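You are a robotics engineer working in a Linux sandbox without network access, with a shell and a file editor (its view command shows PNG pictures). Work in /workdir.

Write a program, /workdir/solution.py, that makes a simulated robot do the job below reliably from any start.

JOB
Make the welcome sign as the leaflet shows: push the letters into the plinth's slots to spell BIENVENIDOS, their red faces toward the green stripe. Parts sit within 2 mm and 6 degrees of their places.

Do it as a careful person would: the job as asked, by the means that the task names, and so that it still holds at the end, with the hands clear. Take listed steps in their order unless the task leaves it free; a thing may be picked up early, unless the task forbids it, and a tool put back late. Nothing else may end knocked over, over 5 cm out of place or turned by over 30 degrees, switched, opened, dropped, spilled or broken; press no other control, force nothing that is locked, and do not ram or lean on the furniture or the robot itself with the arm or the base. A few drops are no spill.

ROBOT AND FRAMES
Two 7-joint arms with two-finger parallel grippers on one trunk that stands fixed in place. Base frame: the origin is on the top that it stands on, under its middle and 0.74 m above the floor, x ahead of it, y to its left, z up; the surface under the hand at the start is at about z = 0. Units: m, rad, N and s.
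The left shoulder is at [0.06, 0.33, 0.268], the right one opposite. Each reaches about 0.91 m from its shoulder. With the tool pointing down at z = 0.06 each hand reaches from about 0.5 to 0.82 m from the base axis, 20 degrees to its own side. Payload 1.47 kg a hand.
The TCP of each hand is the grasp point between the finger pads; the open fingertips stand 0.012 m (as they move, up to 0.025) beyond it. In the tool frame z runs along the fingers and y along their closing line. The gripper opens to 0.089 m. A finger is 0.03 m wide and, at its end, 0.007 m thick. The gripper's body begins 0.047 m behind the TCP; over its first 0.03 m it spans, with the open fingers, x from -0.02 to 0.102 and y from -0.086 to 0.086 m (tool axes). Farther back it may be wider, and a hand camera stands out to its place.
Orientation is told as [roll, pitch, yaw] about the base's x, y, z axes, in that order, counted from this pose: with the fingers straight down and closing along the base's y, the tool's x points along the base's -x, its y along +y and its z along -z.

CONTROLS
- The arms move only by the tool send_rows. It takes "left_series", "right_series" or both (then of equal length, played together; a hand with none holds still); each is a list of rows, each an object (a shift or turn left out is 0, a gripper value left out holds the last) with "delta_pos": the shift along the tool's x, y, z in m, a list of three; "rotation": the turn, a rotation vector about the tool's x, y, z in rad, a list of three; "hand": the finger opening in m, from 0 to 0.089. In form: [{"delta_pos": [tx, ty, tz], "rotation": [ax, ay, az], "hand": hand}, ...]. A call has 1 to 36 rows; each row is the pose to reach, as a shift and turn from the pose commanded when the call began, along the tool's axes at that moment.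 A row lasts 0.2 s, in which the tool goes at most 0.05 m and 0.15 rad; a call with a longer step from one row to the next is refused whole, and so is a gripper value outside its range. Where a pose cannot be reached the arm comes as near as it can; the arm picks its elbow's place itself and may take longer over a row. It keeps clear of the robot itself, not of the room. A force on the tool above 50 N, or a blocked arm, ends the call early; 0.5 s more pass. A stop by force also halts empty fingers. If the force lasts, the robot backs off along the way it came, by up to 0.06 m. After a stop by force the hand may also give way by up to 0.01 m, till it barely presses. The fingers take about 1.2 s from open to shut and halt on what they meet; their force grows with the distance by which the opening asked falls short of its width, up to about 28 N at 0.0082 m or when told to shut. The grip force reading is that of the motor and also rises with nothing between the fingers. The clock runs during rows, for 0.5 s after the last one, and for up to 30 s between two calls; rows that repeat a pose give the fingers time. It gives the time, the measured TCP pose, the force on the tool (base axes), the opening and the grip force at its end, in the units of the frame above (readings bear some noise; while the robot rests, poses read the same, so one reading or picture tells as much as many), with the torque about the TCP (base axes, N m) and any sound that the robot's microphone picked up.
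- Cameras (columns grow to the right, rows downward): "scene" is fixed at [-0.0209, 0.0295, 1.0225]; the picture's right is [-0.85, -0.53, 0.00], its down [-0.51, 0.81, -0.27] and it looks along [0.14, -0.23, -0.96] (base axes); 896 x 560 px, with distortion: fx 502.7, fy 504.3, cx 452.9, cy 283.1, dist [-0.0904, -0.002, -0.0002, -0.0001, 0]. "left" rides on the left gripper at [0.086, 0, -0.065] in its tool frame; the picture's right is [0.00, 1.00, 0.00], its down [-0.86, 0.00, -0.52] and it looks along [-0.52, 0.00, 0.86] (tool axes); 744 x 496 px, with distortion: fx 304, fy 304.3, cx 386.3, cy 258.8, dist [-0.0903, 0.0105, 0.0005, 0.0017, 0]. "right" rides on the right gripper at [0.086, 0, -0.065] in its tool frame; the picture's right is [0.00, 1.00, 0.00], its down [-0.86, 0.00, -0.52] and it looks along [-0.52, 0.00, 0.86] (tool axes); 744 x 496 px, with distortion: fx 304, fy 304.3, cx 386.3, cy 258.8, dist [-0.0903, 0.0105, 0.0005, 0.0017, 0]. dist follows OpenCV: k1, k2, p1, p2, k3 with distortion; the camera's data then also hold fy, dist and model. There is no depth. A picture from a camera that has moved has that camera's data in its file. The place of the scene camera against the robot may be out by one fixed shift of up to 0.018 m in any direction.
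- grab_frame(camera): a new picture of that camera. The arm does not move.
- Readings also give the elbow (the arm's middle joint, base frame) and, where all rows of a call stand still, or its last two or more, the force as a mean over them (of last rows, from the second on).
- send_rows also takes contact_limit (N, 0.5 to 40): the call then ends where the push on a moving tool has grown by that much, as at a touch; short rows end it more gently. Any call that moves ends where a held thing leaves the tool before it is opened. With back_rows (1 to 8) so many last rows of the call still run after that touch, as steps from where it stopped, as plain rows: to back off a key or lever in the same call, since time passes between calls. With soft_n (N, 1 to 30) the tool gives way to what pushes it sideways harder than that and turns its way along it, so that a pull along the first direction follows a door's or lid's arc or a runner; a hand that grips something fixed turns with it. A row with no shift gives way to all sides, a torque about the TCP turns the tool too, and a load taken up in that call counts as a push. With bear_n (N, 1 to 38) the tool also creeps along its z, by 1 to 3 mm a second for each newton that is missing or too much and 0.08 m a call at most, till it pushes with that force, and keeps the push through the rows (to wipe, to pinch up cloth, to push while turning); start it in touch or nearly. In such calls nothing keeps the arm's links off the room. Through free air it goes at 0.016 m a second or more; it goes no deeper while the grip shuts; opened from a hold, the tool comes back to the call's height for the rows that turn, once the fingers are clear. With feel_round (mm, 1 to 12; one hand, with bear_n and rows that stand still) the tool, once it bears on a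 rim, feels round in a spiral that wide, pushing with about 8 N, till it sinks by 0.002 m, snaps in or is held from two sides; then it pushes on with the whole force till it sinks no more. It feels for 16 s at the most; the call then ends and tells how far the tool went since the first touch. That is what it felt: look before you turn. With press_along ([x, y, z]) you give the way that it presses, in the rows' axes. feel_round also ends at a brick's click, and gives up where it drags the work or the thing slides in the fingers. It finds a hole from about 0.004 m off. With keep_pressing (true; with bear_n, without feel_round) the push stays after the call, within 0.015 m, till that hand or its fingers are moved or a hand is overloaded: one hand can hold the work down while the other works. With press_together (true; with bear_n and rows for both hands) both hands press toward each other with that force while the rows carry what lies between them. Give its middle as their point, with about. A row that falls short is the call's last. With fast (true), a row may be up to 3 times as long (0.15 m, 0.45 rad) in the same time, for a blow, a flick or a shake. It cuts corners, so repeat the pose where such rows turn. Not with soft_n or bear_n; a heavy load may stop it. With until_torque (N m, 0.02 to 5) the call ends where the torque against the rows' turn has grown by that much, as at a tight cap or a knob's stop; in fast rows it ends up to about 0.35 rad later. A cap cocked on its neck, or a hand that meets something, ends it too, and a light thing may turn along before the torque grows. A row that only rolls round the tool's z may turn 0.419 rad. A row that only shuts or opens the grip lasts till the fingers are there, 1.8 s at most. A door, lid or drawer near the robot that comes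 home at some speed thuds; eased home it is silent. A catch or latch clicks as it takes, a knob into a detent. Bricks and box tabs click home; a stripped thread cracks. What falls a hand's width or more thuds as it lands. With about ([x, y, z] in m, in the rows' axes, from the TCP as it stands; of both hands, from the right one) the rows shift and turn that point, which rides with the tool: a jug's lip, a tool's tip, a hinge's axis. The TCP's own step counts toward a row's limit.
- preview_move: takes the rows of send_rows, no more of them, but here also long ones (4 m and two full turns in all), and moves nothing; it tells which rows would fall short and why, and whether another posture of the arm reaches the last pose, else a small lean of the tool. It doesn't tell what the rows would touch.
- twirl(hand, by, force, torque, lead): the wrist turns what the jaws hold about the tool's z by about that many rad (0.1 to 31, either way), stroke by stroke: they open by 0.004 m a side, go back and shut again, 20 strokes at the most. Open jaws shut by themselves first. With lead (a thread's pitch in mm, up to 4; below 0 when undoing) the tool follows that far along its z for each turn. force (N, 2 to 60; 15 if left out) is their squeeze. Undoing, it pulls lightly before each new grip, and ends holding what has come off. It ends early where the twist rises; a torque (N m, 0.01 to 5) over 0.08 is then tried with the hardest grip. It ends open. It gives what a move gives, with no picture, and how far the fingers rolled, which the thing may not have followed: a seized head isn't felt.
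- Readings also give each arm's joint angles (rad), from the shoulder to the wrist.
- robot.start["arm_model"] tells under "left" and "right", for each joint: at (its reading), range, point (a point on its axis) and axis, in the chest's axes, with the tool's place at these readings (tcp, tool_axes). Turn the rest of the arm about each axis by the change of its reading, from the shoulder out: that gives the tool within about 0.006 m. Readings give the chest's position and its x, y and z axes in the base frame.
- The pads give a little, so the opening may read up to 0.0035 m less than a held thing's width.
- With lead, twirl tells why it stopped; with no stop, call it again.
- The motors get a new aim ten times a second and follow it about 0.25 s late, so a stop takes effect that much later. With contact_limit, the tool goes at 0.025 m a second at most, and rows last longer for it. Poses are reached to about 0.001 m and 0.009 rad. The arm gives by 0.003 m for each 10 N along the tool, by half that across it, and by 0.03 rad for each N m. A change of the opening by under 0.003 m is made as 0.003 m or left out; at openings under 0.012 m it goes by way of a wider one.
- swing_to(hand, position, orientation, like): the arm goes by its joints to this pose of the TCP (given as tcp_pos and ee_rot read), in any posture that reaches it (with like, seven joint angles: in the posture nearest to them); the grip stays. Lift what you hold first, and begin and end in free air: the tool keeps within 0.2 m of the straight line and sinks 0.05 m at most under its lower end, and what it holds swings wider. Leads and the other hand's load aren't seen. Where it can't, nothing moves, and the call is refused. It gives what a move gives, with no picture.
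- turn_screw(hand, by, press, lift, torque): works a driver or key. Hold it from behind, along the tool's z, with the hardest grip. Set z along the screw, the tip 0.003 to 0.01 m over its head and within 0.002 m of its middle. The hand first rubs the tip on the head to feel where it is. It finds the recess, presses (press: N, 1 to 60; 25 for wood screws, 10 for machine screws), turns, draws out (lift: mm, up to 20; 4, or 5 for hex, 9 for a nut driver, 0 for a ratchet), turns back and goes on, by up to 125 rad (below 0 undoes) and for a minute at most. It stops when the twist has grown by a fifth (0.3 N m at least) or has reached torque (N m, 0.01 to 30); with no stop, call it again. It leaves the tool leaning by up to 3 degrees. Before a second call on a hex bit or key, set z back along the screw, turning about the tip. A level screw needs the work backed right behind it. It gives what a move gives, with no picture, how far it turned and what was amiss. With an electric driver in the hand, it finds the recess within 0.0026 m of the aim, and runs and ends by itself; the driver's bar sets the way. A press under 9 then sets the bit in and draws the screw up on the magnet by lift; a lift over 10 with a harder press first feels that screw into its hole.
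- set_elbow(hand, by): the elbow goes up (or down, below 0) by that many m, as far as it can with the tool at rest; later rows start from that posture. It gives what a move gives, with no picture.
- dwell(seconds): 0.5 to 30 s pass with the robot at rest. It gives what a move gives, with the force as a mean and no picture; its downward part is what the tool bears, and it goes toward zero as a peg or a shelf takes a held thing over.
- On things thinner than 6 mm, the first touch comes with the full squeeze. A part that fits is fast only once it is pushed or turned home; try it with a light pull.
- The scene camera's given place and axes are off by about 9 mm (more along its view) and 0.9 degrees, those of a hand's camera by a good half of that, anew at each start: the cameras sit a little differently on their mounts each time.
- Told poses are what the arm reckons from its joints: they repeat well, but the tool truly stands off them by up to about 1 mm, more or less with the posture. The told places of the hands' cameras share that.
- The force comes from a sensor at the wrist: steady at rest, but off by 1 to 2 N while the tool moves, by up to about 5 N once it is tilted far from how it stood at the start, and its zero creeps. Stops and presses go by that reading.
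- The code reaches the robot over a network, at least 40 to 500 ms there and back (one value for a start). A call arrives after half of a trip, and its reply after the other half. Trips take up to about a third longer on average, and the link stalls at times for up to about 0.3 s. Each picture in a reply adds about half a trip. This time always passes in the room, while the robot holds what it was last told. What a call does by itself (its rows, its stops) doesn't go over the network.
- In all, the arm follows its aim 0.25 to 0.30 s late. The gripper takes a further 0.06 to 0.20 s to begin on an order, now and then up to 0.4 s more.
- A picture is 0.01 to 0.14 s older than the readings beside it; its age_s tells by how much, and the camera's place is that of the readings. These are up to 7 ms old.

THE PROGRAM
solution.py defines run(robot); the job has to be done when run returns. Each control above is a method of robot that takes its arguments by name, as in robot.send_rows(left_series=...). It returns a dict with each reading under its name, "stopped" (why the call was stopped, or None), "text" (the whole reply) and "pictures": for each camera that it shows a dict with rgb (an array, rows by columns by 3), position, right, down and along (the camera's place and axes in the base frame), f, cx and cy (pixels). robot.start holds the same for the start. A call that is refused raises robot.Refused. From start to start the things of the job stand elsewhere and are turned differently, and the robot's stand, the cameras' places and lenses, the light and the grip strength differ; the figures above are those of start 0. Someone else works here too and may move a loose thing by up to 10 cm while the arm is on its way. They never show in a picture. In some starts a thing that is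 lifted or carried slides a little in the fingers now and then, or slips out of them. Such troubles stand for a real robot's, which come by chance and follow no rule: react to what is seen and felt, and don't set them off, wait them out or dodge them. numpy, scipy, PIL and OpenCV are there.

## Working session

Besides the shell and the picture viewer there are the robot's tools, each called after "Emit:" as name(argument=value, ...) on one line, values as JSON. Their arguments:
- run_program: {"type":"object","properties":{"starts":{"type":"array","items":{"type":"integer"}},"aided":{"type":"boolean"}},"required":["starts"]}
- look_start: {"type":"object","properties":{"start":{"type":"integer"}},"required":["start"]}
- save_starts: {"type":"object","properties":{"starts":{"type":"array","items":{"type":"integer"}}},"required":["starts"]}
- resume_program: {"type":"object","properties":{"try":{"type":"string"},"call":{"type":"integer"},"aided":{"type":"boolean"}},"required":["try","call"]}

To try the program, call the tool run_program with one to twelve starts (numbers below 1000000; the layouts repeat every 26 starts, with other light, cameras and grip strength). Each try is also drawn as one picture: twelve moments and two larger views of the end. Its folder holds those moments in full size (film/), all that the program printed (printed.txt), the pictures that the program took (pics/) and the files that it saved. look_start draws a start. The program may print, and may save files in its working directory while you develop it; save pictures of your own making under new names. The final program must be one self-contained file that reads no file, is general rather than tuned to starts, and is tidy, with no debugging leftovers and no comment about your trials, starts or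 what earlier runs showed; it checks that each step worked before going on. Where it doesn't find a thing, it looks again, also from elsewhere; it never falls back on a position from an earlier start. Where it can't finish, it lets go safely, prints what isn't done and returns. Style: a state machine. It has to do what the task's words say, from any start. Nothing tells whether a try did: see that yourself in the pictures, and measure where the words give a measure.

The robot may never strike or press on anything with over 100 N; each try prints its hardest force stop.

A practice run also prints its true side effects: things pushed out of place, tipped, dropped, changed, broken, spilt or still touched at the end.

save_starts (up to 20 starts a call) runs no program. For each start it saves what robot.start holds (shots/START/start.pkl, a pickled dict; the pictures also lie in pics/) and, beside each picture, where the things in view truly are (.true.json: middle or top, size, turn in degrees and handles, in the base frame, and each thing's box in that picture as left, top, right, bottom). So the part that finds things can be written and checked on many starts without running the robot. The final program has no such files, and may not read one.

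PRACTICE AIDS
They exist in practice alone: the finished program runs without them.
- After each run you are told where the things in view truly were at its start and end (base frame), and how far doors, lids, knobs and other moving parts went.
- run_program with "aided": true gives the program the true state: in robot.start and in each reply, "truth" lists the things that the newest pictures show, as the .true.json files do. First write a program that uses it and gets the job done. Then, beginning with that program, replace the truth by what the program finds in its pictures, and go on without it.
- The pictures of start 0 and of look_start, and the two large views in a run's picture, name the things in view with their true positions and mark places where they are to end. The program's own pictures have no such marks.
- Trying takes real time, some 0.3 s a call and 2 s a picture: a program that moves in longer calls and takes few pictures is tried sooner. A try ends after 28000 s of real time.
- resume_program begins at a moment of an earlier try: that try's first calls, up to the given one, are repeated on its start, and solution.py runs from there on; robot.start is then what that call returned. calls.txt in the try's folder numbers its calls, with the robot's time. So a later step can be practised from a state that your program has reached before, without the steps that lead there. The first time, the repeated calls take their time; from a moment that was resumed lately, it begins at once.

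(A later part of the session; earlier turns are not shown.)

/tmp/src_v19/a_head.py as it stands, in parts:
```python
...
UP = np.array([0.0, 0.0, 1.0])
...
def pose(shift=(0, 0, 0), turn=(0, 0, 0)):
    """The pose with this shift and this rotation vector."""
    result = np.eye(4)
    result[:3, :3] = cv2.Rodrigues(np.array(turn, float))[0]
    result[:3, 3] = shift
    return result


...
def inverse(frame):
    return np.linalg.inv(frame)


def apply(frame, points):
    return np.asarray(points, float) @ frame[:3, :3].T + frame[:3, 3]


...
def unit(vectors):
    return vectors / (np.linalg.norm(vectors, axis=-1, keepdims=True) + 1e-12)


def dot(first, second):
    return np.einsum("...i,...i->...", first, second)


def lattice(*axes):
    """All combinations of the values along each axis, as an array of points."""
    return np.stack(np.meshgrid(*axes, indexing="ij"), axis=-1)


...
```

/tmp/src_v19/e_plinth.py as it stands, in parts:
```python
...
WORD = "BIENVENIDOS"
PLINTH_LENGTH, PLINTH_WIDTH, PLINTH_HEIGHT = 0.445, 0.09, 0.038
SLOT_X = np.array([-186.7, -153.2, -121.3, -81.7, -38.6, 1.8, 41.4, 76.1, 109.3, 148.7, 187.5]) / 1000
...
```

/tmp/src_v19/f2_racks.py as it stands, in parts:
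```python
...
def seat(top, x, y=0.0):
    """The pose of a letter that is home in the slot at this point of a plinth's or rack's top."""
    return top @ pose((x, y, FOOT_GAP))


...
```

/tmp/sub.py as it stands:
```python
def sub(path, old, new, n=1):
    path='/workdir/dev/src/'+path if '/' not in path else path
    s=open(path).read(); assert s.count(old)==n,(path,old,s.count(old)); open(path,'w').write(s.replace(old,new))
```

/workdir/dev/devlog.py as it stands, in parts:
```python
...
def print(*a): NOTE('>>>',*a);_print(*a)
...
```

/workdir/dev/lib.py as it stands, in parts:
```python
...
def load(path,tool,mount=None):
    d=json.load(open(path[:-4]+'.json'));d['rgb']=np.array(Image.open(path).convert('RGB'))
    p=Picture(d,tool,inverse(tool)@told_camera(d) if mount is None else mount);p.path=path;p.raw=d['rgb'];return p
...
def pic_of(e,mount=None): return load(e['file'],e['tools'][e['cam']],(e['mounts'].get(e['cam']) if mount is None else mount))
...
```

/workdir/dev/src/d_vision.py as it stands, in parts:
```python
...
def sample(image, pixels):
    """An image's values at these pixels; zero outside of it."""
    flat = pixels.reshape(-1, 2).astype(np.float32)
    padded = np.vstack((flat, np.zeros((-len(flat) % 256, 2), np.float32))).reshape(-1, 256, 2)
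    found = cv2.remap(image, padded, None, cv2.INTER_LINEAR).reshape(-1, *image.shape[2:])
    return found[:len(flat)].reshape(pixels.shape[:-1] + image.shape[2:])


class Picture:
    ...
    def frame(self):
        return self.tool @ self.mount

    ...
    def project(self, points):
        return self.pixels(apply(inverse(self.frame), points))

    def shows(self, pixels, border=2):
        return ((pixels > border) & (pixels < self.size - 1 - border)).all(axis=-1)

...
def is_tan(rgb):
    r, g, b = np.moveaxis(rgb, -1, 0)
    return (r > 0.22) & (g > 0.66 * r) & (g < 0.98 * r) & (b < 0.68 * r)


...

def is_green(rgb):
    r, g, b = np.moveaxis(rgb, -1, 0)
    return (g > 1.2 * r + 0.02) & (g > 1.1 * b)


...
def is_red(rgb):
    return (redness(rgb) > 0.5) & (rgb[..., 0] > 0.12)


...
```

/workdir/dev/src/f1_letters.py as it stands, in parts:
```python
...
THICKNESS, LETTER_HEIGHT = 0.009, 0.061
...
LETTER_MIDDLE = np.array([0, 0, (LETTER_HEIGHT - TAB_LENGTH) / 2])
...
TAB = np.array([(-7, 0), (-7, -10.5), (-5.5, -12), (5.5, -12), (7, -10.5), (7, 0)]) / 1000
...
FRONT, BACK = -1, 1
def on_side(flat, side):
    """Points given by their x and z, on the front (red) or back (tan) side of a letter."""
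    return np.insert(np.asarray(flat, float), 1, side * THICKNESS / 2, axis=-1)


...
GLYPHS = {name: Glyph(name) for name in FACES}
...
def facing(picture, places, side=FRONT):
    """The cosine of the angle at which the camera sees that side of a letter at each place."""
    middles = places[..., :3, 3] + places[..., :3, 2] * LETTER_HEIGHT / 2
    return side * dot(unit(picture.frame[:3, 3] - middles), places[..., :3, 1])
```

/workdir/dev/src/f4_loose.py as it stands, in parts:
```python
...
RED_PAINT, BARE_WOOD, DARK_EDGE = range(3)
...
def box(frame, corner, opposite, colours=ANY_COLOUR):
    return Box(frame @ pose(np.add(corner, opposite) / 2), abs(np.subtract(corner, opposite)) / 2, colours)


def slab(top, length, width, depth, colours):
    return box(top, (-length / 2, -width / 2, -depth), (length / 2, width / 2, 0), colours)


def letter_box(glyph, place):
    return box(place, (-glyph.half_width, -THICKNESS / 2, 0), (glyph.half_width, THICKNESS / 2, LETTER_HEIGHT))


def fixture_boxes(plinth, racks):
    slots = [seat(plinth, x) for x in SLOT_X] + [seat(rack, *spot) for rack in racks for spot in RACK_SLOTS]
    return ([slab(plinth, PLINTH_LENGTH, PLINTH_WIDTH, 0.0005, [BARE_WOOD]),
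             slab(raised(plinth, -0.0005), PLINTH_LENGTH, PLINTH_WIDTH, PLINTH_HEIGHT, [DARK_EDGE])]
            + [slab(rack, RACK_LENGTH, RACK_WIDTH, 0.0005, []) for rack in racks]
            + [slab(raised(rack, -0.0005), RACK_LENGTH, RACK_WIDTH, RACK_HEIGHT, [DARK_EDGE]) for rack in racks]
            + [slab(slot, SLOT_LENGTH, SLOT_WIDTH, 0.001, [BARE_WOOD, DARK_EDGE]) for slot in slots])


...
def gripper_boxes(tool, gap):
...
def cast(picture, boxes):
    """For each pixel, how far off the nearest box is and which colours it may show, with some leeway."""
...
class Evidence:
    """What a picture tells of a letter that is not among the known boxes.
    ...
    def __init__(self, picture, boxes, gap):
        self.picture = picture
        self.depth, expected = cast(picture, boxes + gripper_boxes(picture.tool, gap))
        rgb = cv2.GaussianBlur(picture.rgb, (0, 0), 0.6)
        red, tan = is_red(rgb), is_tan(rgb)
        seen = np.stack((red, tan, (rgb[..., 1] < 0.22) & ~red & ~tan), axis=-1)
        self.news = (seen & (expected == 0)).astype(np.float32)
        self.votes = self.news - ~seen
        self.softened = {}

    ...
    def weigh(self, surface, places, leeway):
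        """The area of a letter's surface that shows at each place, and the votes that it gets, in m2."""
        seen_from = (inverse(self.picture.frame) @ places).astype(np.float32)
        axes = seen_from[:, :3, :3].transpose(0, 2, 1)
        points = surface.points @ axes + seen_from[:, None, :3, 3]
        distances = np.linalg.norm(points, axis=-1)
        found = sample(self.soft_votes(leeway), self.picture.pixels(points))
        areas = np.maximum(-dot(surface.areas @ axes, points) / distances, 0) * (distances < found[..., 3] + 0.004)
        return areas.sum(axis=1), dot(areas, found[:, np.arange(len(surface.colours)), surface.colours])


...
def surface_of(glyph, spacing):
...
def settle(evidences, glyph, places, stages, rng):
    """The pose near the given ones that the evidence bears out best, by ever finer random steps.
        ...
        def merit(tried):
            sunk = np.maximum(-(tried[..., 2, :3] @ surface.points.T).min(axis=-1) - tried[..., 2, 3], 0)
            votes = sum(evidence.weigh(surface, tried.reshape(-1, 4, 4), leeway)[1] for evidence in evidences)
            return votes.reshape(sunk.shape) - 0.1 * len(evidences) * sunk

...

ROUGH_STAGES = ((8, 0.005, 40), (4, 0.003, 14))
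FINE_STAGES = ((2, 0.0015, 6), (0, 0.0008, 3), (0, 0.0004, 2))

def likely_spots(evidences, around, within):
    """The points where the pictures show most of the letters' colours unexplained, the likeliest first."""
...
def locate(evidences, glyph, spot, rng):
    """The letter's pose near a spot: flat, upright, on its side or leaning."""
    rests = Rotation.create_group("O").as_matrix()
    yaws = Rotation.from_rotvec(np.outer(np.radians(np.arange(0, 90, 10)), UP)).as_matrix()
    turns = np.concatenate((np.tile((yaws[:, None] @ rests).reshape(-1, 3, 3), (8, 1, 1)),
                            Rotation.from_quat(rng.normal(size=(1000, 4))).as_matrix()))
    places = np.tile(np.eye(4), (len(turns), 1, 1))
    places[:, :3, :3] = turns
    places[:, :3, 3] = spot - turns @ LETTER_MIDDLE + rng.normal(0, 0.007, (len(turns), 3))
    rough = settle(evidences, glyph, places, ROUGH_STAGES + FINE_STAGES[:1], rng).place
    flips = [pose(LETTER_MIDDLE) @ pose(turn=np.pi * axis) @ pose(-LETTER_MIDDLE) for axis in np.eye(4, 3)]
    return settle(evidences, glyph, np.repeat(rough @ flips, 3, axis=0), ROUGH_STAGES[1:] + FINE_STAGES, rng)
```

View /workdir/dev/m1.png

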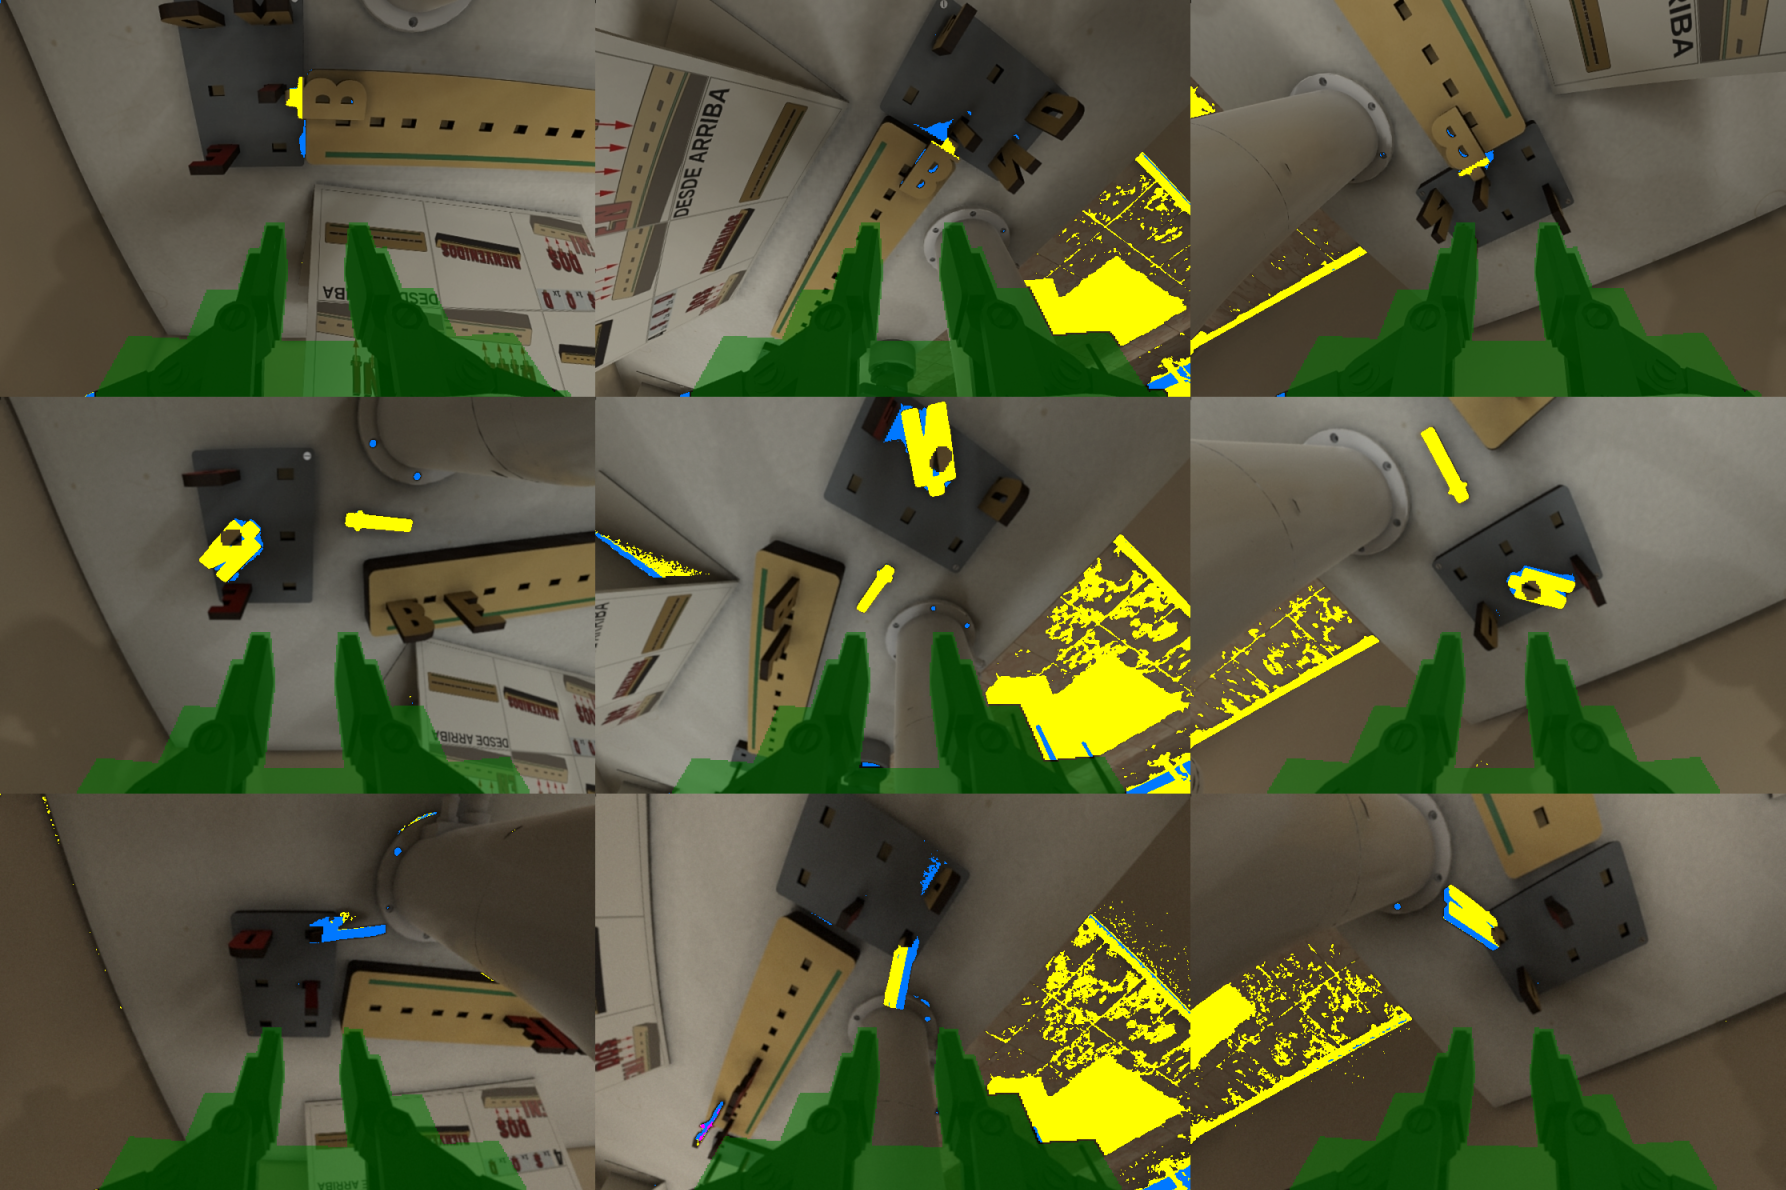

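```bash
cd /workdir/dev; python3 - <<'E'
exec(open('/tmp/sub.py').read())
sub('f4_loose.py','''        rgb = cv2.GaussianBlur(picture.rgb, (0, 0), 0.6)
        red, tan = is_red(rgb), is_tan(rgb)
        seen = np.stack((red, tan, (rgb[..., 1] < 0.22) & ~red & ~tan), axis=-1)
''','''        rgb = cv2.GaussianBlur(picture.rgb, (0, 0), 0.6)
        red, tan, light = is_red(rgb), is_tan(rgb), rgb[..., 0]
        around = cv2.morphologyEx(light, cv2.MORPH_CLOSE, np.ones((11, 11)))
        seen = np.stack((red, tan, ((light < 0.22) & ~red) | (light < 0.62 * around)), axis=-1)
''')
sub('f4_loose.py','''    return ([slab(plinth, PLINTH_LENGTH, PLINTH_WIDTH, 0.0005, [BARE_WOOD]),''','''    return ([box(np.eye(4), (-3, -3, -0.01), (-0.01, 3, 0)),
             slab(plinth, PLINTH_LENGTH, PLINTH_WIDTH, 0.0005, [BARE_WOOD]),''')
E
cat > /tmp/sl.py <<'E'
exec(open('/workdir/dev/lib.py').read())
def NOTE(*a):pass
S=pickle.load(open('/tmp/S.pkl','rb'))
def leaflet_of(s):
    t=[t for ss in S if ss['run']==s['run'] for e in ss['es'] for t in e['reply']['truth'] if 'leaflet' in t['name'] and t['centre'][1]<0.3][0]
    return pose((*t['centre'][:2],0),np.radians(t['yaw'])*UP)@pose((0,-0.0965,0))
def boxes_of(s):
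    j=s['es'][0]['job'];B=fixture_boxes(j['plinth'],j['racks'])+[letter_box(GLYPHS[g],p) for g,p in j['stock']]
    for t in s['all']:
        if t is not s['truth'] and abs(t['centre'][2]-0.063)<1e-3 and t['tilt']==0:
            x=apply(inverse(j['plinth']),t['centre'])[0];k=abs(SLOT_X-x).argmin();B.append(letter_box(GLYPHS[WORD[k]],seat(j['plinth'],SLOT_X[k])))
    return B+[box(leaflet_of(s)@pose(turn=(np.radians(60),0,0)),(-0.21,0,-0.005),(0.21,0.3,0))]
def overlay(p,glyph,place,size=220,span=0.11):
    c=apply(place,LETTER_MIDDLE);u,v=p.project(c[None])[0];sc=size/(span/np.linalg.norm(p.frame[:3,3]-c)*304)
    M=np.array([[sc,0,size/2-sc*u],[0,sc,size/2-sc*v]]);im=cv2.warpAffine(p.raw[...,::-1].copy(),M,(size,size),flags=cv2.INTER_CUBIC)
    im=np.clip(im*1.25,0,255).astype(np.uint8)
    side=FRONT if facing(p,place)>0 else BACK
    for loop in [np.vstack((glyph.loops[0][:1],TAB,glyph.loops[0][1:]))]+glyph.loops[1:]:
        px=p.project(apply(place,on_side(loop,side)))@M[:,:2].T+M[:,2]
        cv2.polylines(im,[np.round(px*16).astype(np.int32)],True,(255,255,0) if side==FRONT else (255,0,0),1,cv2.LINE_AA,4)
    return im
def sheet(ims,cols,out='/workdir/dev/m1.png'):
    ims=list(ims)+[ims[0]*0]*(-len(ims)%cols);cv2.imwrite(out,np.vstack([np.hstack(ims[i:i+cols]) for i in range(0,len(ims),cols)]))
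E
cat > /tmp/t40.py <<'E'
exec(open('/tmp/sl.py').read())
rng=np.random.default_rng(0);ims=[];R={}
for k,s in enumerate(S):
    if len(sys.argv)>1 and str(k) not in sys.argv[1:]: continue
    t0=time.process_time();g=GLYPHS[s['name']];B=boxes_of(s)
    ev=[Evidence(pic_of(e),B,0.03) for e in s['es']]
    spots=likely_spots(ev,s['at'],0.3);t=s['truth']
    c=np.array(t['centre']) if t else s['at']*(1,1,0)+(0,0,0.043)
    ds=[np.linalg.norm(sp-c) for sp in spots]
    if not spots: print(k,'no spots');continue
    f=locate(ev,g,spots[np.argmin(ds)],rng);R[k]=f.place
    print(k,s['name'],'spots',np.round(np.array(ds)*1000),'err',((apply(f.place,LETTER_MIDDLE)-c)*1000).round(1),'tilt %.0f/%s'%(np.degrees(np.arccos(f.place[2,2])),t and t['tilt']),'area %.0f share %.2f'%(f.area*1e6,f.share),'%.1fs'%(time.process_time()-t0),flush=True)
    best=sorted(ev,key=lambda e:-e.weigh(surface_of(g,0.003),f.place[None],0)[0][0])[:2]
    for e in best:
        im=overlay(e.picture,g,f.place,180);cv2.putText(im,f"{k}",(3,20),0,0.6,(255,0,0),2);ims.append(im)
sheet(ims,10);pickle.dump(R,open('/tmp/R.pkl','wb'))
E
python3 /tmp/t40.py
```

```text
0 B spots [ 36.  82. 111.  59.] err [ 0.5 -0.7 -1.9] tilt 91/90 area 226 share 0.11 2.1s
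1 I spots [ 53.  12. 247. 203.] err [ 0.3 -0.3  1.1] tilt 1/0 area 267 share 0.58 1.4s
2 E spots [ 73.  77. 110.  17.] err [-1.   0.5  0.6] tilt 93/91 area 577 share 0.63 1.9s
3 N spots [ 68.  98.  17. 131.] err [-0.1 -1.  13.4] tilt 178/0 area 377 share 0.44 2.3s
4 N spots [ 18. 251. 294. 294.] err [ 0.3  0.3 12.3] tilt 179/None area 427 share 0.49 2.3s
5 I spots [ 23.  17. 310.  81.] err [ 1.1  0.2 -0.3] tilt 90/90 area 869 share 0.82 1.5s
6 O spots [  7. 493.  35.  95.] err [-1.  -0.9 -0.3] tilt 90/90 area 736 share 0.67 2.1s
7 S spots [ 14.  24. 153. 117.] err [ 0.8  0.8 -0.3] tilt 90/90 area 1361 share 0.82 1.8s
8 B spots [ 10.  27.  78. 227.] err [-0.9  1.  -0.3] tilt 90/90 area 1653 share 0.83 2.1s
9 I spots [ 19.  21. 114. 158.] err [-0.4  1.1  0.2] tilt 90/90 area 847 share 0.78 1.4s
10 E spots [160. 315. 159. 268.] err [-34.9 127.5 -64.8] tilt 90/0 area 288 share 0.20 1.9s
11 N spots [170. 164. 276.  12.] err [-2.2  1.7  2. ] tilt 90/90 area 858 share 0.58 2.4s
12 E spots [298. 256. 217. 113.] err [-11.2  56.  -10.4] tilt 98/91 area 133 share 0.18 1.9s
13 I spots [137. 100. 194.   6.] err [-0.3  1.2  0.9] tilt 1/0 area 242 share 0.45 1.4s
14 D spots [172. 124. 165.   4.] err [-0.3  0.8  0.8] tilt 1/0 area 345 share 0.36 2.1s
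15 S spots [377. 341.   1.  40.] err [ 1.2  0.2 -0.4] tilt 90/90 area 690 share 0.64 1.8s
16 I spots [ 20.  16. 291. 251.] err [ 0.6  0.3 -0.4] tilt 90/90 area 900 share 0.80 1.4s
17 N spots [ 12.  27. 142. 177.] err [-0.5  0.4 -3. ] tilt 88/90 area 1773 share 0.79 2.2s
18 V spots [ 10. 262. 199. 161.] err [ 0.1 -0.6 -3. ] tilt 88/90 area 1350 share 0.77 2.0s
19 E spots [173. 253. 216. 215.] err [-127.3  120.4    5.3] tilt 87/52 area 670 share 0.57 1.9s
20 I spots [184.   9. 161. 325.] err [-1.  -0.9  0. ] tilt 90/90 area 779 share 0.76 1.4s
21 D spots [269.   9. 254.  27.] err [-1.1  0.6 -0.4] tilt 90/90 area 1668 share 0.85 2.1s
22 O spots [278. 247. 370.  14.] err [ 0.5 -0.1 -0.3] tilt 0/0 area 480 share 0.47 2.0s
23 I spots [ 15.  23. 215. 150.] err [-0.3 -0.7 -0.3] tilt 90/90 area 764 share 0.70 1.4s
24 E spots [167. 199. 119.  15.] err [-0.1 -0.1 -1.3] tilt 2/0 area 264 share 0.29 1.8s
25 N spots [113. 120. 236.  17.] err [-1.1  1.2  2.2] tilt 1/None area 460 share 0.52 2.3s
26 N spots [23. 37. 97. 71.] err [0.  0.3 2.3] tilt 63/60 area 882 share 0.52 2.3s
27 I spots [ 21.  18. 222. 251.] err [-0.9  1.1 -0.3] tilt 90/90 area 754 share 0.72 1.5s
28 O spots [ 29. 160. 137.  14.] err [-1.2  0.9 -0.3] tilt 90/90 area 552 share 0.75 2.1s
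29 S spots [202. 217. 295. 297.] err [-77.  191.2  -3.2] tilt 90/90 area 1145 share 0.68 2.0s
```

View /workdir/dev/m1.png

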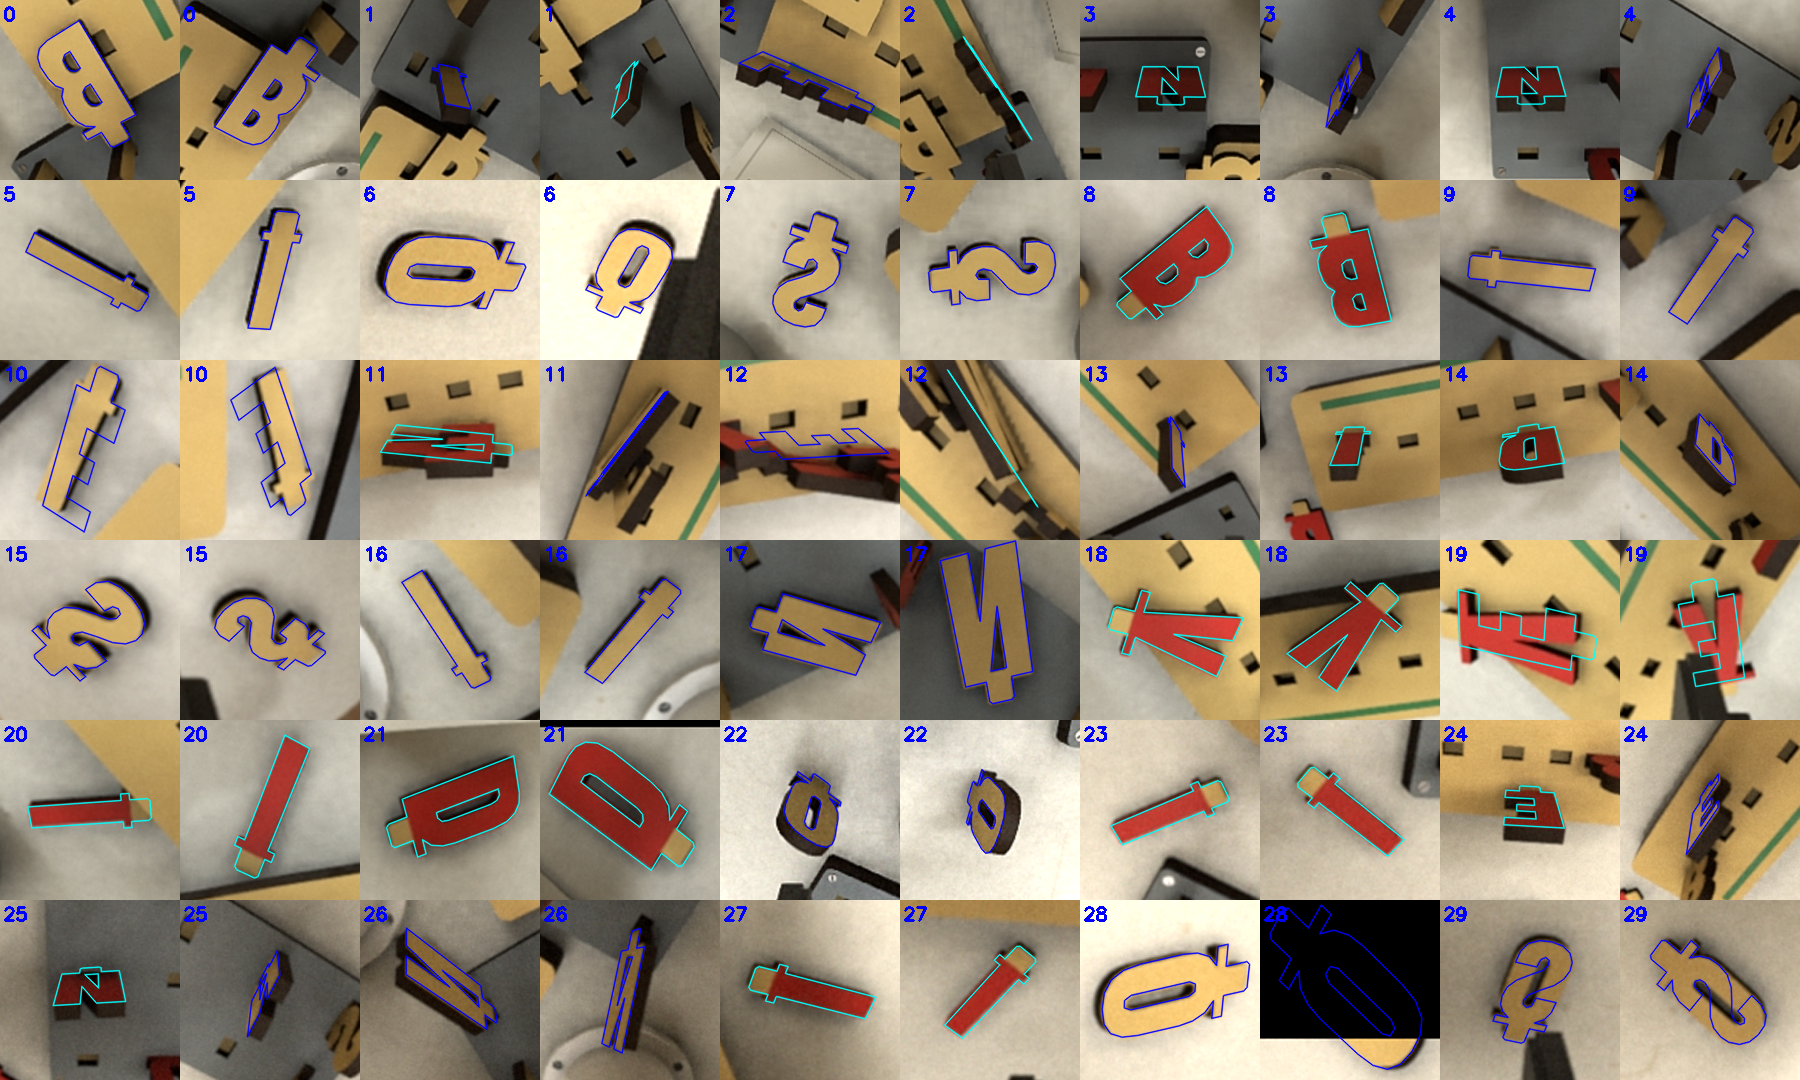

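```bash
cd /workdir/dev; python3 - <<'E'
exec(open('/tmp/sub.py').read())
sub('f4_loose.py','''        """The area of a letter's surface that shows at each place, and the votes that it gets, in m2."""''','''        """How many pixels a letter's surface would cover at each place, and the votes that they give."""''')
sub('f4_loose.py','''        areas = np.maximum(-dot(surface.areas @ axes, points) / distances, 0) * (distances < found[..., 3] + 0.004)
''','''        areas = -dot(surface.areas @ axes, points) / distances ** 3 * self.picture.focal.prod()
        areas *= (areas > 0) & (distances < found[..., 3] + 0.004)
''')
sub('f4_loose.py','0.1 * len(evidences) * sunk','2e5 * len(evidences) * sunk')
sub('f4_loose.py','''    flips = [pose(LETTER_MIDDLE) @ pose(turn=np.pi * axis) @ pose(-LETTER_MIDDLE) for axis in np.eye(4, 3)]
    return settle(evidences, glyph, np.repeat(rough @ flips, 3, axis=0), ROUGH_STAGES[1:] + FINE_STAGES, rng)''','''    flips = [pose(middle, np.pi * axis) @ pose(-middle) for axis in np.eye(4, 3)
             for middle in (LETTER_MIDDLE, LETTER_HEIGHT / 2 * UP)]
    return settle(evidences, glyph, np.repeat(rough @ flips, 2, axis=0), ROUGH_STAGES[1:] + FINE_STAGES, rng)''')
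sub('f4_loose.py','''((8, 0.005, 40), (4, 0.003, 14))
FINE_STAGES = ((2, 0.0015, 6), (0, 0.0008, 3), (0, 0.0004, 2))''','''((8, 0.005, 40), (4, 0.003, 16))
FINE_STAGES = ((2, 0.0015, 12), (0, 0.0008, 8), (0, 0.0004, 3))''')
E
cat > /tmp/t40.py <<'E'
exec(open('/tmp/sl.py').read())
rng=np.random.default_rng(0);ims=[];R={}
for k,s in enumerate(S):
    t0=time.process_time();g=GLYPHS[s['name']];B=boxes_of(s)
    B+=[box(R[i],(-0.02,-0.005,-0.013),(0.02,0.005,0.062)) for i in R if S[i]['run']==s['run']]
    ev=[Evidence(pic_of(e),B,0.03) for e in s['es']]
    spots=likely_spots(ev,s['at'],0.3);t=s['truth']
    c=np.array(t['centre']) if t else s['at']*(1,1,0)+(0,0,0.043)
    ds=[np.linalg.norm(sp-c) for sp in spots]
    if not spots: print(k,'no spots');continue
    fs=[locate(ev,g,sp,rng) for sp in spots];f=max(fs,key=lambda f:f.area);R[k]=f.place
    print(k,s['name'],'spots',np.round(np.array(ds)*1000),[round(x.area) for x in fs],'err',((apply(f.place,LETTER_MIDDLE)-c)*1000).round(1),'tilt %.0f/%s'%(np.degrees(np.arccos(f.place[2,2])),t and t['tilt']),'share %.2f'%(f.share),'%.1fs'%(time.process_time()-t0),flush=True)
    best=sorted(ev,key=lambda e:-e.weigh(surface_of(g,0.003),f.place[None],0)[0][0])[:2]
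    for e in best:
        im=overlay(e.picture,g,f.place,180);cv2.putText(im,f"{k}",(3,20),0,0.6,(255,0,0),2);ims.append(im)
sheet(ims,10);pickle.dump(R,open('/tmp/R.pkl','wb'))
E
time python3 /tmp/t40.py
```

```text
0 B spots [ 36.  82. 111.  59.] [349, 353, 379, 372] err [ 53.5  42.8 -21.7] tilt 89/90 share 0.49 10.8s
1 I spots [ 53.  12. 247. 203.] [236, 501, 4, 28] err [ 0.2 -0.9  1.3] tilt 179/0 share 0.56 6.1s
2 E spots [ 77.  54. 104.  88.] [300, 200, 278, 339] err [ -2.8 103.4 -28.7] tilt 97/91 share 0.36 8.4s
3 N spots [ 68.  17. 163. 131.] [217, 745, 13, 4] err [-0.5 -0.3  3.3] tilt 1/0 share 0.48 11.6s
4 N spots [ 18. 251. 294. 294.] [870, 303, 298, 341] err [-0.4  0.8  2.8] tilt 2/None share 0.56 11.2s
5 I spots [ 23.  17.  81. 316.] [896, 897, 898, 80] err [ 1.1  0.3 -0. ] tilt 90/90 share 0.83 5.9s
6 O spots [  7.  35.  95. 135.] [480, 476, 246, 295] err [-1.3 -1.7 -0. ] tilt 90/90 share 0.69 10.6s
7 S spots [ 14.  24. 157. 140.] [1509, 1516, 337, 325] err [ 0.6  0.7 -0.4] tilt 90/90 share 0.82 9.0s
8 B spots [ 10.  27.  78. 227.] [1961, 1959, 1959, 156] err [-0.9  1.  -0.3] tilt 90/90 share 0.83 9.9s
9 I spots [ 19.  21. 114. 158.] [1032, 1029, 273, 285] err [-0.4  1.1  0.3] tilt 90/90 share 0.79 6.1s
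10 E spots [  6. 112. 159.  68.] [933, 308, 280, 336] err [-0.7 -0.9  0.2] tilt 1/0 share 0.42 8.2s
11 N spots [ 29. 137. 102.  70.] [475, 265, 272, 238] err [-2.2  1.   1.2] tilt 89/90 share 0.30 11.5s
12 E spots [ 21.  21. 344. 189.] [750, 752, 25, 202] err [-0.4 -1.   0.7] tilt 90/91 share 0.56 8.4s
13 I spots [  6.  54. 157. 117.] [597, 379, 311, 324] err [-0.4  1.1  0.8] tilt 1/0 share 0.49 5.9s
14 D spots [  4.  70. 153.  63.] [907, 224, 217, 234] err [-0.4  0.8  0.6] tilt 1/0 share 0.40 10.5s
15 S spots [  1.  40. 100.  37.] [475, 476, 432, 474] err [ 1.2  0.3 -0.3] tilt 90/90 share 0.66 9.0s
16 I spots [ 20.  16. 291. 251.] [1045, 1048, 48, 25] err [ 0.6  0.2 -0.3] tilt 90/90 share 0.80 6.1s
17 N spots [ 12.  27.  48. 357.] [2305, 2304, 2304, 46] err [-0.5  0.7 -1.8] tilt 87/90 share 0.79 11.7s
18 V spots [ 10.  34. 242.  44.] [2100, 2099, 397, 2100] err [ 0.1 -0.4 -1.9] tilt 88/90 share 0.77 9.0s
19 E spots [21. 31. 54. 76.] [961, 962, 961, 307] err [-0.6 -0.1  0.4] tilt 51/52 share 0.69 8.2s
20 I spots [  9.  32. 119. 121.] [930, 928, 388, 436] err [-0.8 -1.1 -0.1] tilt 90/90 share 0.77 5.7s
21 D spots [  9.  27. 134. 110.] [1839, 1837, 13, 13] err [-1.   0.6 -0.2] tilt 90/90 share 0.86 10.2s
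22 O spots [ 14. 139. 240. 110.] [646, 328, 224, 285] err [ 0.5 -0.2 -0.5] tilt 1/0 share 0.47 9.8s
23 I spots [ 15.  23. 215. 150.] [854, 854, 299, 349] err [-0.3 -0.9 -0.4] tilt 90/90 share 0.71 6.0s
24 E spots [ 15. 174. 115.  67.] [621, 186, 220, 298] err [-0.4  0.1 -0.7] tilt 2/0 share 0.31 8.4s
25 N spots [ 17. 278. 294. 251.] [900, 321, 284, 293] err [-1.1  1.2  2.7] tilt 1/None share 0.58 11.8s
26 N spots [23. 37. 97. 71.] [1571, 1567, -160, 183] err [0.2 0.3 3.4] tilt 64/60 share 0.55 11.9s
27 I spots [ 21.  18. 208. 271.] [812, 809, 66, 234] err [-0.9  1.3 -0.2] tilt 90/90 share 0.74 6.1s
28 O spots [ 29.  14. 468. 422.] [474, 473, 342, 344] err [-1.2  1.  -0.2] tilt 90/90 share 0.77 9.9s
29 S spots [27. 17. 86. 93.] [353, 351, 251, 199] err [-4.8  4.   5.6] tilt 95/90 share 0.75 9.7s
real	3m56.516s
user	4m21.496s
sys	0m6.953s
```

```bash
cd /workdir/dev; python3 - <<'E'
exec(open('/tmp/sub.py').read())
sub('f4_loose.py','''        red, tan, light = is_red(rgb), is_tan(rgb), rgb[..., 0]
        around = cv2.morphologyEx(light, cv2.MORPH_CLOSE, np.ones((11, 11)))
        seen = np.stack((red, tan, ((light < 0.22) & ~red) | (light < 0.62 * around)), axis=-1)
''','''        light = np.maximum(rgb[..., 0], 1.3 * rgb[..., 1])
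        dark = light < np.maximum(0.6 * cv2.morphologyEx(light, cv2.MORPH_CLOSE, np.ones((11, 11))), 0.22)
        seen = np.stack((is_red(rgb), is_tan(rgb), dark & ~is_green(rgb)), axis=-1)
''')
E
cat > /tmp/t39.py <<'E'
exec(open('/tmp/sl.py').read())
ims=[]
for k in sys.argv[1:]:
  s=S[int(k)];row=[]
  for e in s['es']:
    p=pic_of(e);ev=Evidence(p,boxes_of(s),0.03)
    im=(p.raw*0.8).astype(np.uint8)
    im[ev.news[...,0]>0]=(255,0,255);im[ev.news[...,1]>0]=(255,255,0);im[ev.news[...,2]>0]=(0,120,255);row.append(im[:330,60:-60,::-1])
  ims.append(np.hstack(row))
cv2.imwrite('/workdir/dev/m1.png',np.vstack(ims))
E
python3 /tmp/t39.py 2 14 24
```

```text
(no output)
```

View /workdir/dev/m1.png

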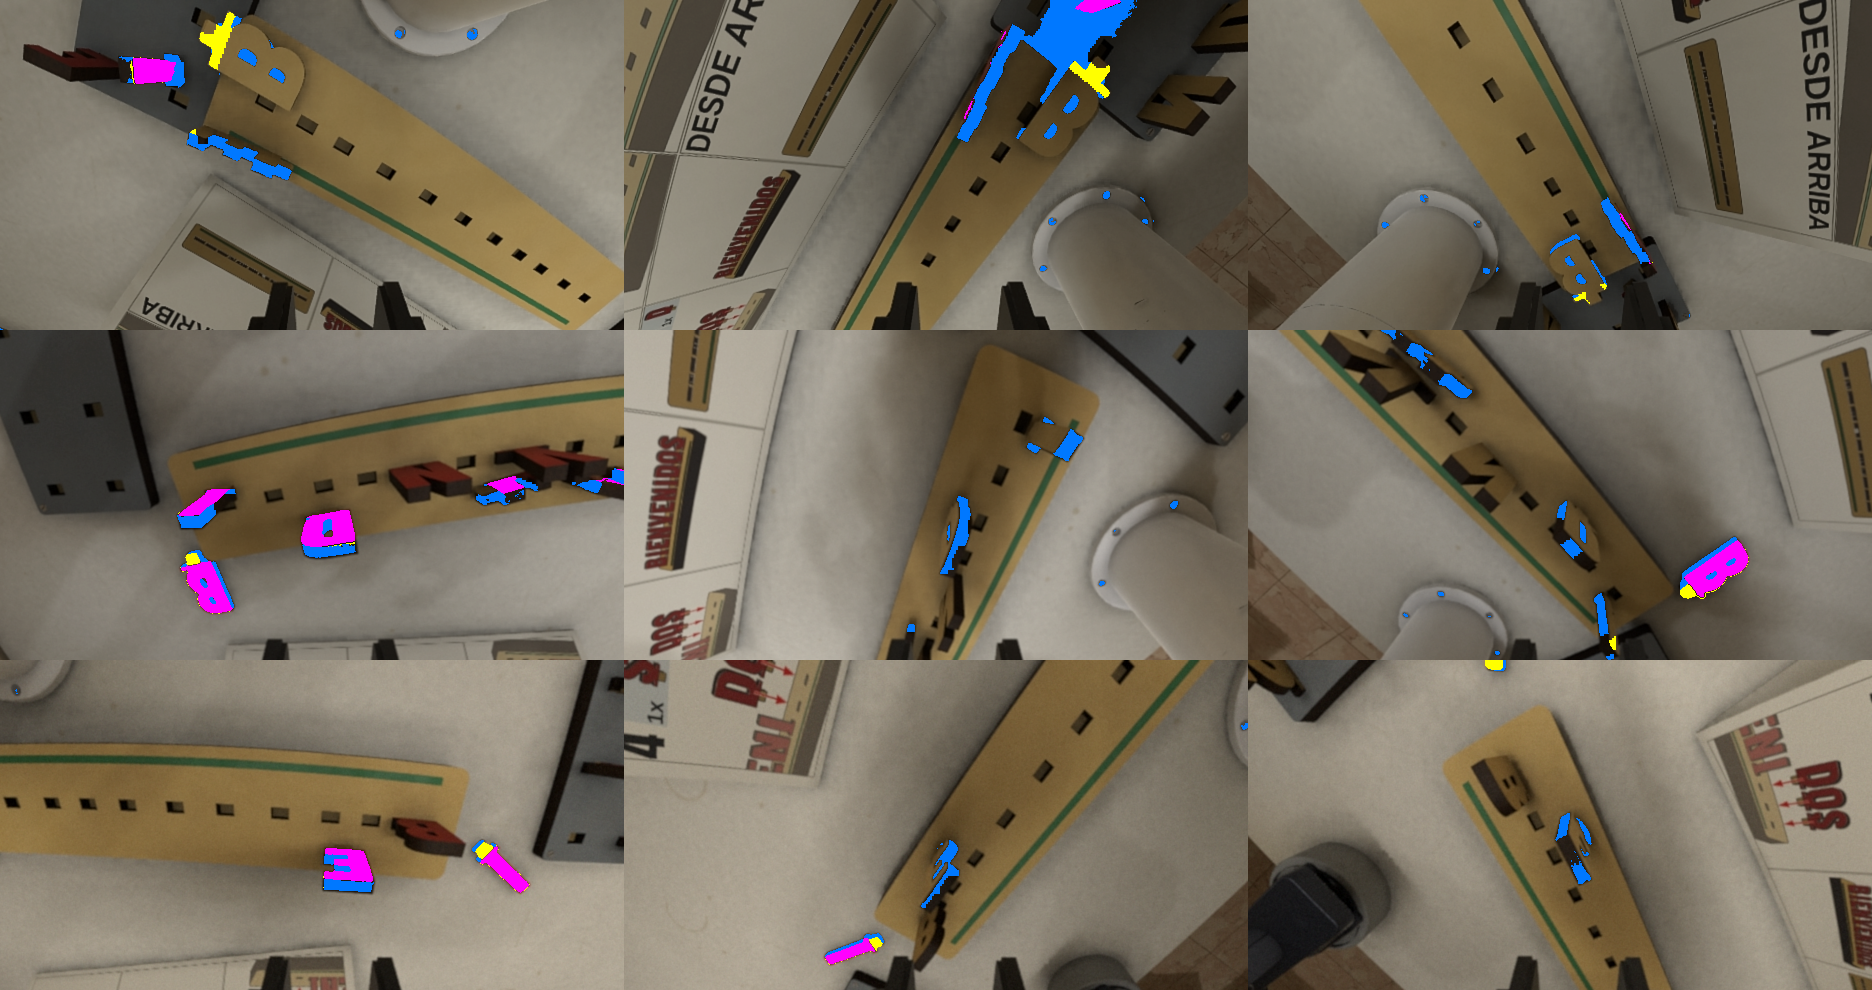

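```bash
cd /workdir/dev; cat > /tmp/t41.py <<'E'
exec(open('/tmp/sl.py').read())
R=pickle.load(open('/tmp/R.pkl','rb'))
C={k:[] for k in ('wall','tanface','redface','rack','plinth')}
for k,s in enumerate(S):
    if k in (0,1,2,29): continue
    g=GLYPHS[s['name']];sf=surface_of(g,0.003);B=boxes_of(s)
    for e in s['es']:
        p=pic_of(e);rgb=cv2.GaussianBlur(p.rgb,(0,0),0.6);depth,exp=cast(p,B+gripper_boxes(p.tool,0.03)+[box(R[i],(-0.022,-0.007,-0.013),(0.022,0.007,0.063)) for i in R if S[i]['run']==s['run'] and i<k])
        P=apply(R[k],sf.points);v=p.frame[:3,3]-P;cs=dot(unit(sf.areas@R[k][:3,:3].T),unit(v));px=p.project(P)
        ok=(cs>0.5)&p.shows(px)&(sample(depth,px)>np.linalg.norm(v,axis=1))
        col=sample(rgb,px)
        for nm,c in (('wall',2),('tanface',1),('redface',0)):
            m=ok&(sf.colours==c)&((cs>0.7)|(c<2))
            if m.sum()>10: C[nm].append(np.median(col[m],axis=0))
        j=e['job']
        for nm,Fs,L,W in (('rack',j['racks'],0.1,0.15),('plinth',[j['plinth']],0.43,0.08)):
          for F in Fs:
            P=apply(F,lattice(np.arange(-L/2,L/2,0.004),np.arange(-W/2,W/2,0.004),[0]).reshape(-1,3));px=p.project(P)
            ok=p.shows(px)&(abs(sample(depth,px)-np.linalg.norm(P-p.frame[:3,3],axis=1))<0.004)&(sample(exp,px)[:,2]==0)&(np.linalg.norm(P[:,:2]-apply(R[k],LETTER_MIDDLE)[:2],axis=1)>0.06)
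            col=sample(rgb,px)[ok];col=col[~is_green(col)]
            if len(col)>200: o=np.argsort(col[:,0]);C[nm].append(np.median(col[o[len(o)//30:len(o)//10]],axis=0))
for nm,c in C.items():
    c=np.array(c);print(nm,len(c),'r',np.percentile(c[:,0],[0,10,50,90,100]).round(2),'g/r',np.percentile(c[:,1]/c[:,0],[0,10,50,90,100]).round(2),'b/r',np.percentile(c[:,2]/c[:,0],[0,10,50,90,100]).round(2))
E
python3 /tmp/t41.py
```

```text
wall 37 r [0.12 0.14 0.18 0.24 0.78] g/r [0.48 0.71 0.79 0.86 0.88] b/r [0.29 0.45 0.62 0.73 0.8 ]
tanface 39 r [0.51 0.58 0.71 0.9  0.99] g/r [0.77 0.82 0.84 0.87 0.88] b/r [0.48 0.51 0.56 0.58 0.59]
redface 18 r [0.47 0.54 0.62 0.74 0.82] g/r [0.25 0.27 0.3  0.33 0.36] b/r [0.19 0.21 0.26 0.31 0.34]
rack 67 r [0.22 0.28 0.36 0.43 0.49] g/r [0.95 1.   1.04 1.05 1.06] b/r [0.86 0.99 1.08 1.12 1.14]
plinth 70 r [0.34 0.45 0.61 0.76 0.91] g/r [0.8  0.83 0.91 1.17 1.22] b/r [0.44 0.52 0.59 0.8  0.88]
```

```bash
cd /workdir/dev; python3 - <<'E'
exec(open('/tmp/sub.py').read())
sub('f4_loose.py','''        dark = light < np.maximum(0.6 * cv2.morphologyEx(light, cv2.MORPH_CLOSE, np.ones((11, 11))), 0.22)
        seen = np.stack((is_red(rgb), is_tan(rgb), dark & ~is_green(rgb)), axis=-1)
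''','''        line = (light < 0.6 * cv2.morphologyEx(light, cv2.MORPH_CLOSE, np.ones((11, 11)))) & ~is_green(rgb)
        seen = np.stack((is_red(rgb), is_tan(rgb), line | is_brown(rgb)), axis=-1)
''')
sub('d_vision.py','''def is_green(rgb):''','''def is_brown(rgb):
    r, g, b = np.moveaxis(rgb, -1, 0)
    return (r < 0.3) & (g > 0.45 * r) & (g < r + 0.01) & (b < 0.84 * r + 0.01)


def is_green(rgb):''')
E
python3 /tmp/t39.py 2 14 24; cp m1.png m2.png; time python3 /tmp/t40.py
```

```text
0 B spots [ 25.  17. 102. 107.] [343, 348, -153, -163] err [ 0.5 -0.6 -1.6] tilt 91/90 share 0.11 11.4s
1 I spots [ 12. 247. 203. 123.] [518, 129, 166, 44] err [ 0.  -0.2 -0.5] tilt 1/0 share 0.62 6.3s
2 E spots [ 17.  23.  65. 149.] [1029, 1029, 120, -265] err [-1.3  0.5  0.5] tilt 94/91 share 0.67 9.0s
3 N spots [ 18. 120.  36.  79.] [881, -853, 885, -867] err [-0.3 -0.2  2.7] tilt 1/0 share 0.57 11.4s
4 N spots [ 12. 251. 294. 294.] [865, 304, 299, 356] err [-0.2  0.7  2.4] tilt 1/None share 0.56 12.2s
5 I spots [ 4. 39. 79. 42.] [888, 888, 890, 889] err [1.  0.4 0.2] tilt 90/90 share 0.83 6.4s
6 O spots [  7.  35.  95. 135.] [468, 468, 294, 297] err [-1.3 -1.9  0.5] tilt 89/90 share 0.68 10.2s
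7 S spots [14. 24. 87. 84.] [1514, 1511, 183, 1513] err [ 0.7  0.8 -0.3] tilt 90/90 share 0.82 9.3s
8 B spots [10. 27. 78. 47.] [1940, 1939, 1937, 1939] err [-0.8  1.  -0. ] tilt 90/90 share 0.82 10.8s
9 I spots [ 19.  21. 324. 279.] [1045, 1046, 60, 25] err [-0.4  0.9  0.2] tilt 90/90 share 0.80 6.6s
10 E spots [  6.  79.  50. 318.] [995, 0, 15, 0] err [-0.7 -0.8  0.2] tilt 1/0 share 0.45 9.2s
11 N spots [29. 33.] [558, 557] err [-1.9  1.2  2. ] tilt 89/90 share 0.34 6.8s
12 E spots [ 21.  21. 217.  83.] [840, 843, -171, 840] err [ 0.  -0.7  0.7] tilt 90/91 share 0.60 9.4s
13 I spots [  6.  84. 128.  45.] [664, 89, -28, 664] err [-0.2  1.   0.2] tilt 1/0 share 0.55 6.4s
14 D spots [  4.  82. 178. 129.] [975, 0, -139, 6] err [0.1 0.8 0.2] tilt 1/0 share 0.43 11.7s
15 S spots [  1.  40. 100.  37.] [472, 470, 276, 472] err [ 1.2  0.4 -0. ] tilt 90/90 share 0.66 10.0s
16 I spots [ 20.  16. 261. 297.] [1042, 1037, 266, 220] err [ 0.5  0.2 -0.4] tilt 90/90 share 0.80 6.5s
17 N spots [ 12.  27. 335.  48.] [2315, 2315, 255, 2315] err [-0.6  0.7 -1.8] tilt 87/90 share 0.80 12.2s
18 V spots [10. 34. 44. 45.] [2102, 2101, 2101, 2101] err [ 0.  -0.5 -1.9] tilt 88/90 share 0.77 9.8s
19 E spots [21. 31. 50. 60.] [1000, 998, 997, 998] err [-0.6 -0.2  0.6] tilt 50/52 share 0.71 9.0s
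20 I spots [ 9. 32. 83. 77.] [926, 923, -32, 312] err [-0.9 -1.1  0.2] tilt 90/90 share 0.77 6.4s
21 D spots [  9.  27. 116. 144.] [1816, 1815, 365, 320] err [-0.9  0.5 -0.2] tilt 90/90 share 0.84 10.6s
22 O spots [ 14.  51.  51. 287.] [1027, 1027, 1028, 14] err [ 0.4 -0.2 -0.2] tilt 0/0 share 0.75 10.1s
23 I spots [15. 23. 86. 91.] [854, 850, 852, 0] err [-0.3 -0.6 -0.4] tilt 90/90 share 0.71 6.2s
24 E spots [  5.  80.  49. 254.] [969, 967, 968, 0] err [-1.6 -0.4 -0. ] tilt 2/0 share 0.49 9.3s
25 N spots [ 17. 278. 251. 294.] [903, 276, 297, 282] err [-1.1  1.2  1.7] tilt 1/None share 0.59 12.1s
26 N spots [ 23.  37. 102.  43.] [1617, 1617, -157, 1616] err [0.  0.4 2.3] tilt 62/60 share 0.58 13.0s
27 I spots [ 21.  18. 208. 255.] [814, 817, 130, 115] err [-0.8  1.1 -0.4] tilt 90/90 share 0.74 6.5s
28 O spots [ 29.  14. 468. 422.] [461, 461, 337, 340] err [-1.2  0.9 -0.2] tilt 90/90 share 0.75 10.6s
29 S spots [49.  8. 90. 36.] [355, 361, 148, 362] err [-5.7  5.2  7.2] tilt 96/90 share 0.76 9.7s
real	4m7.039s
user	4m32.877s
sys	0m7.445s
```

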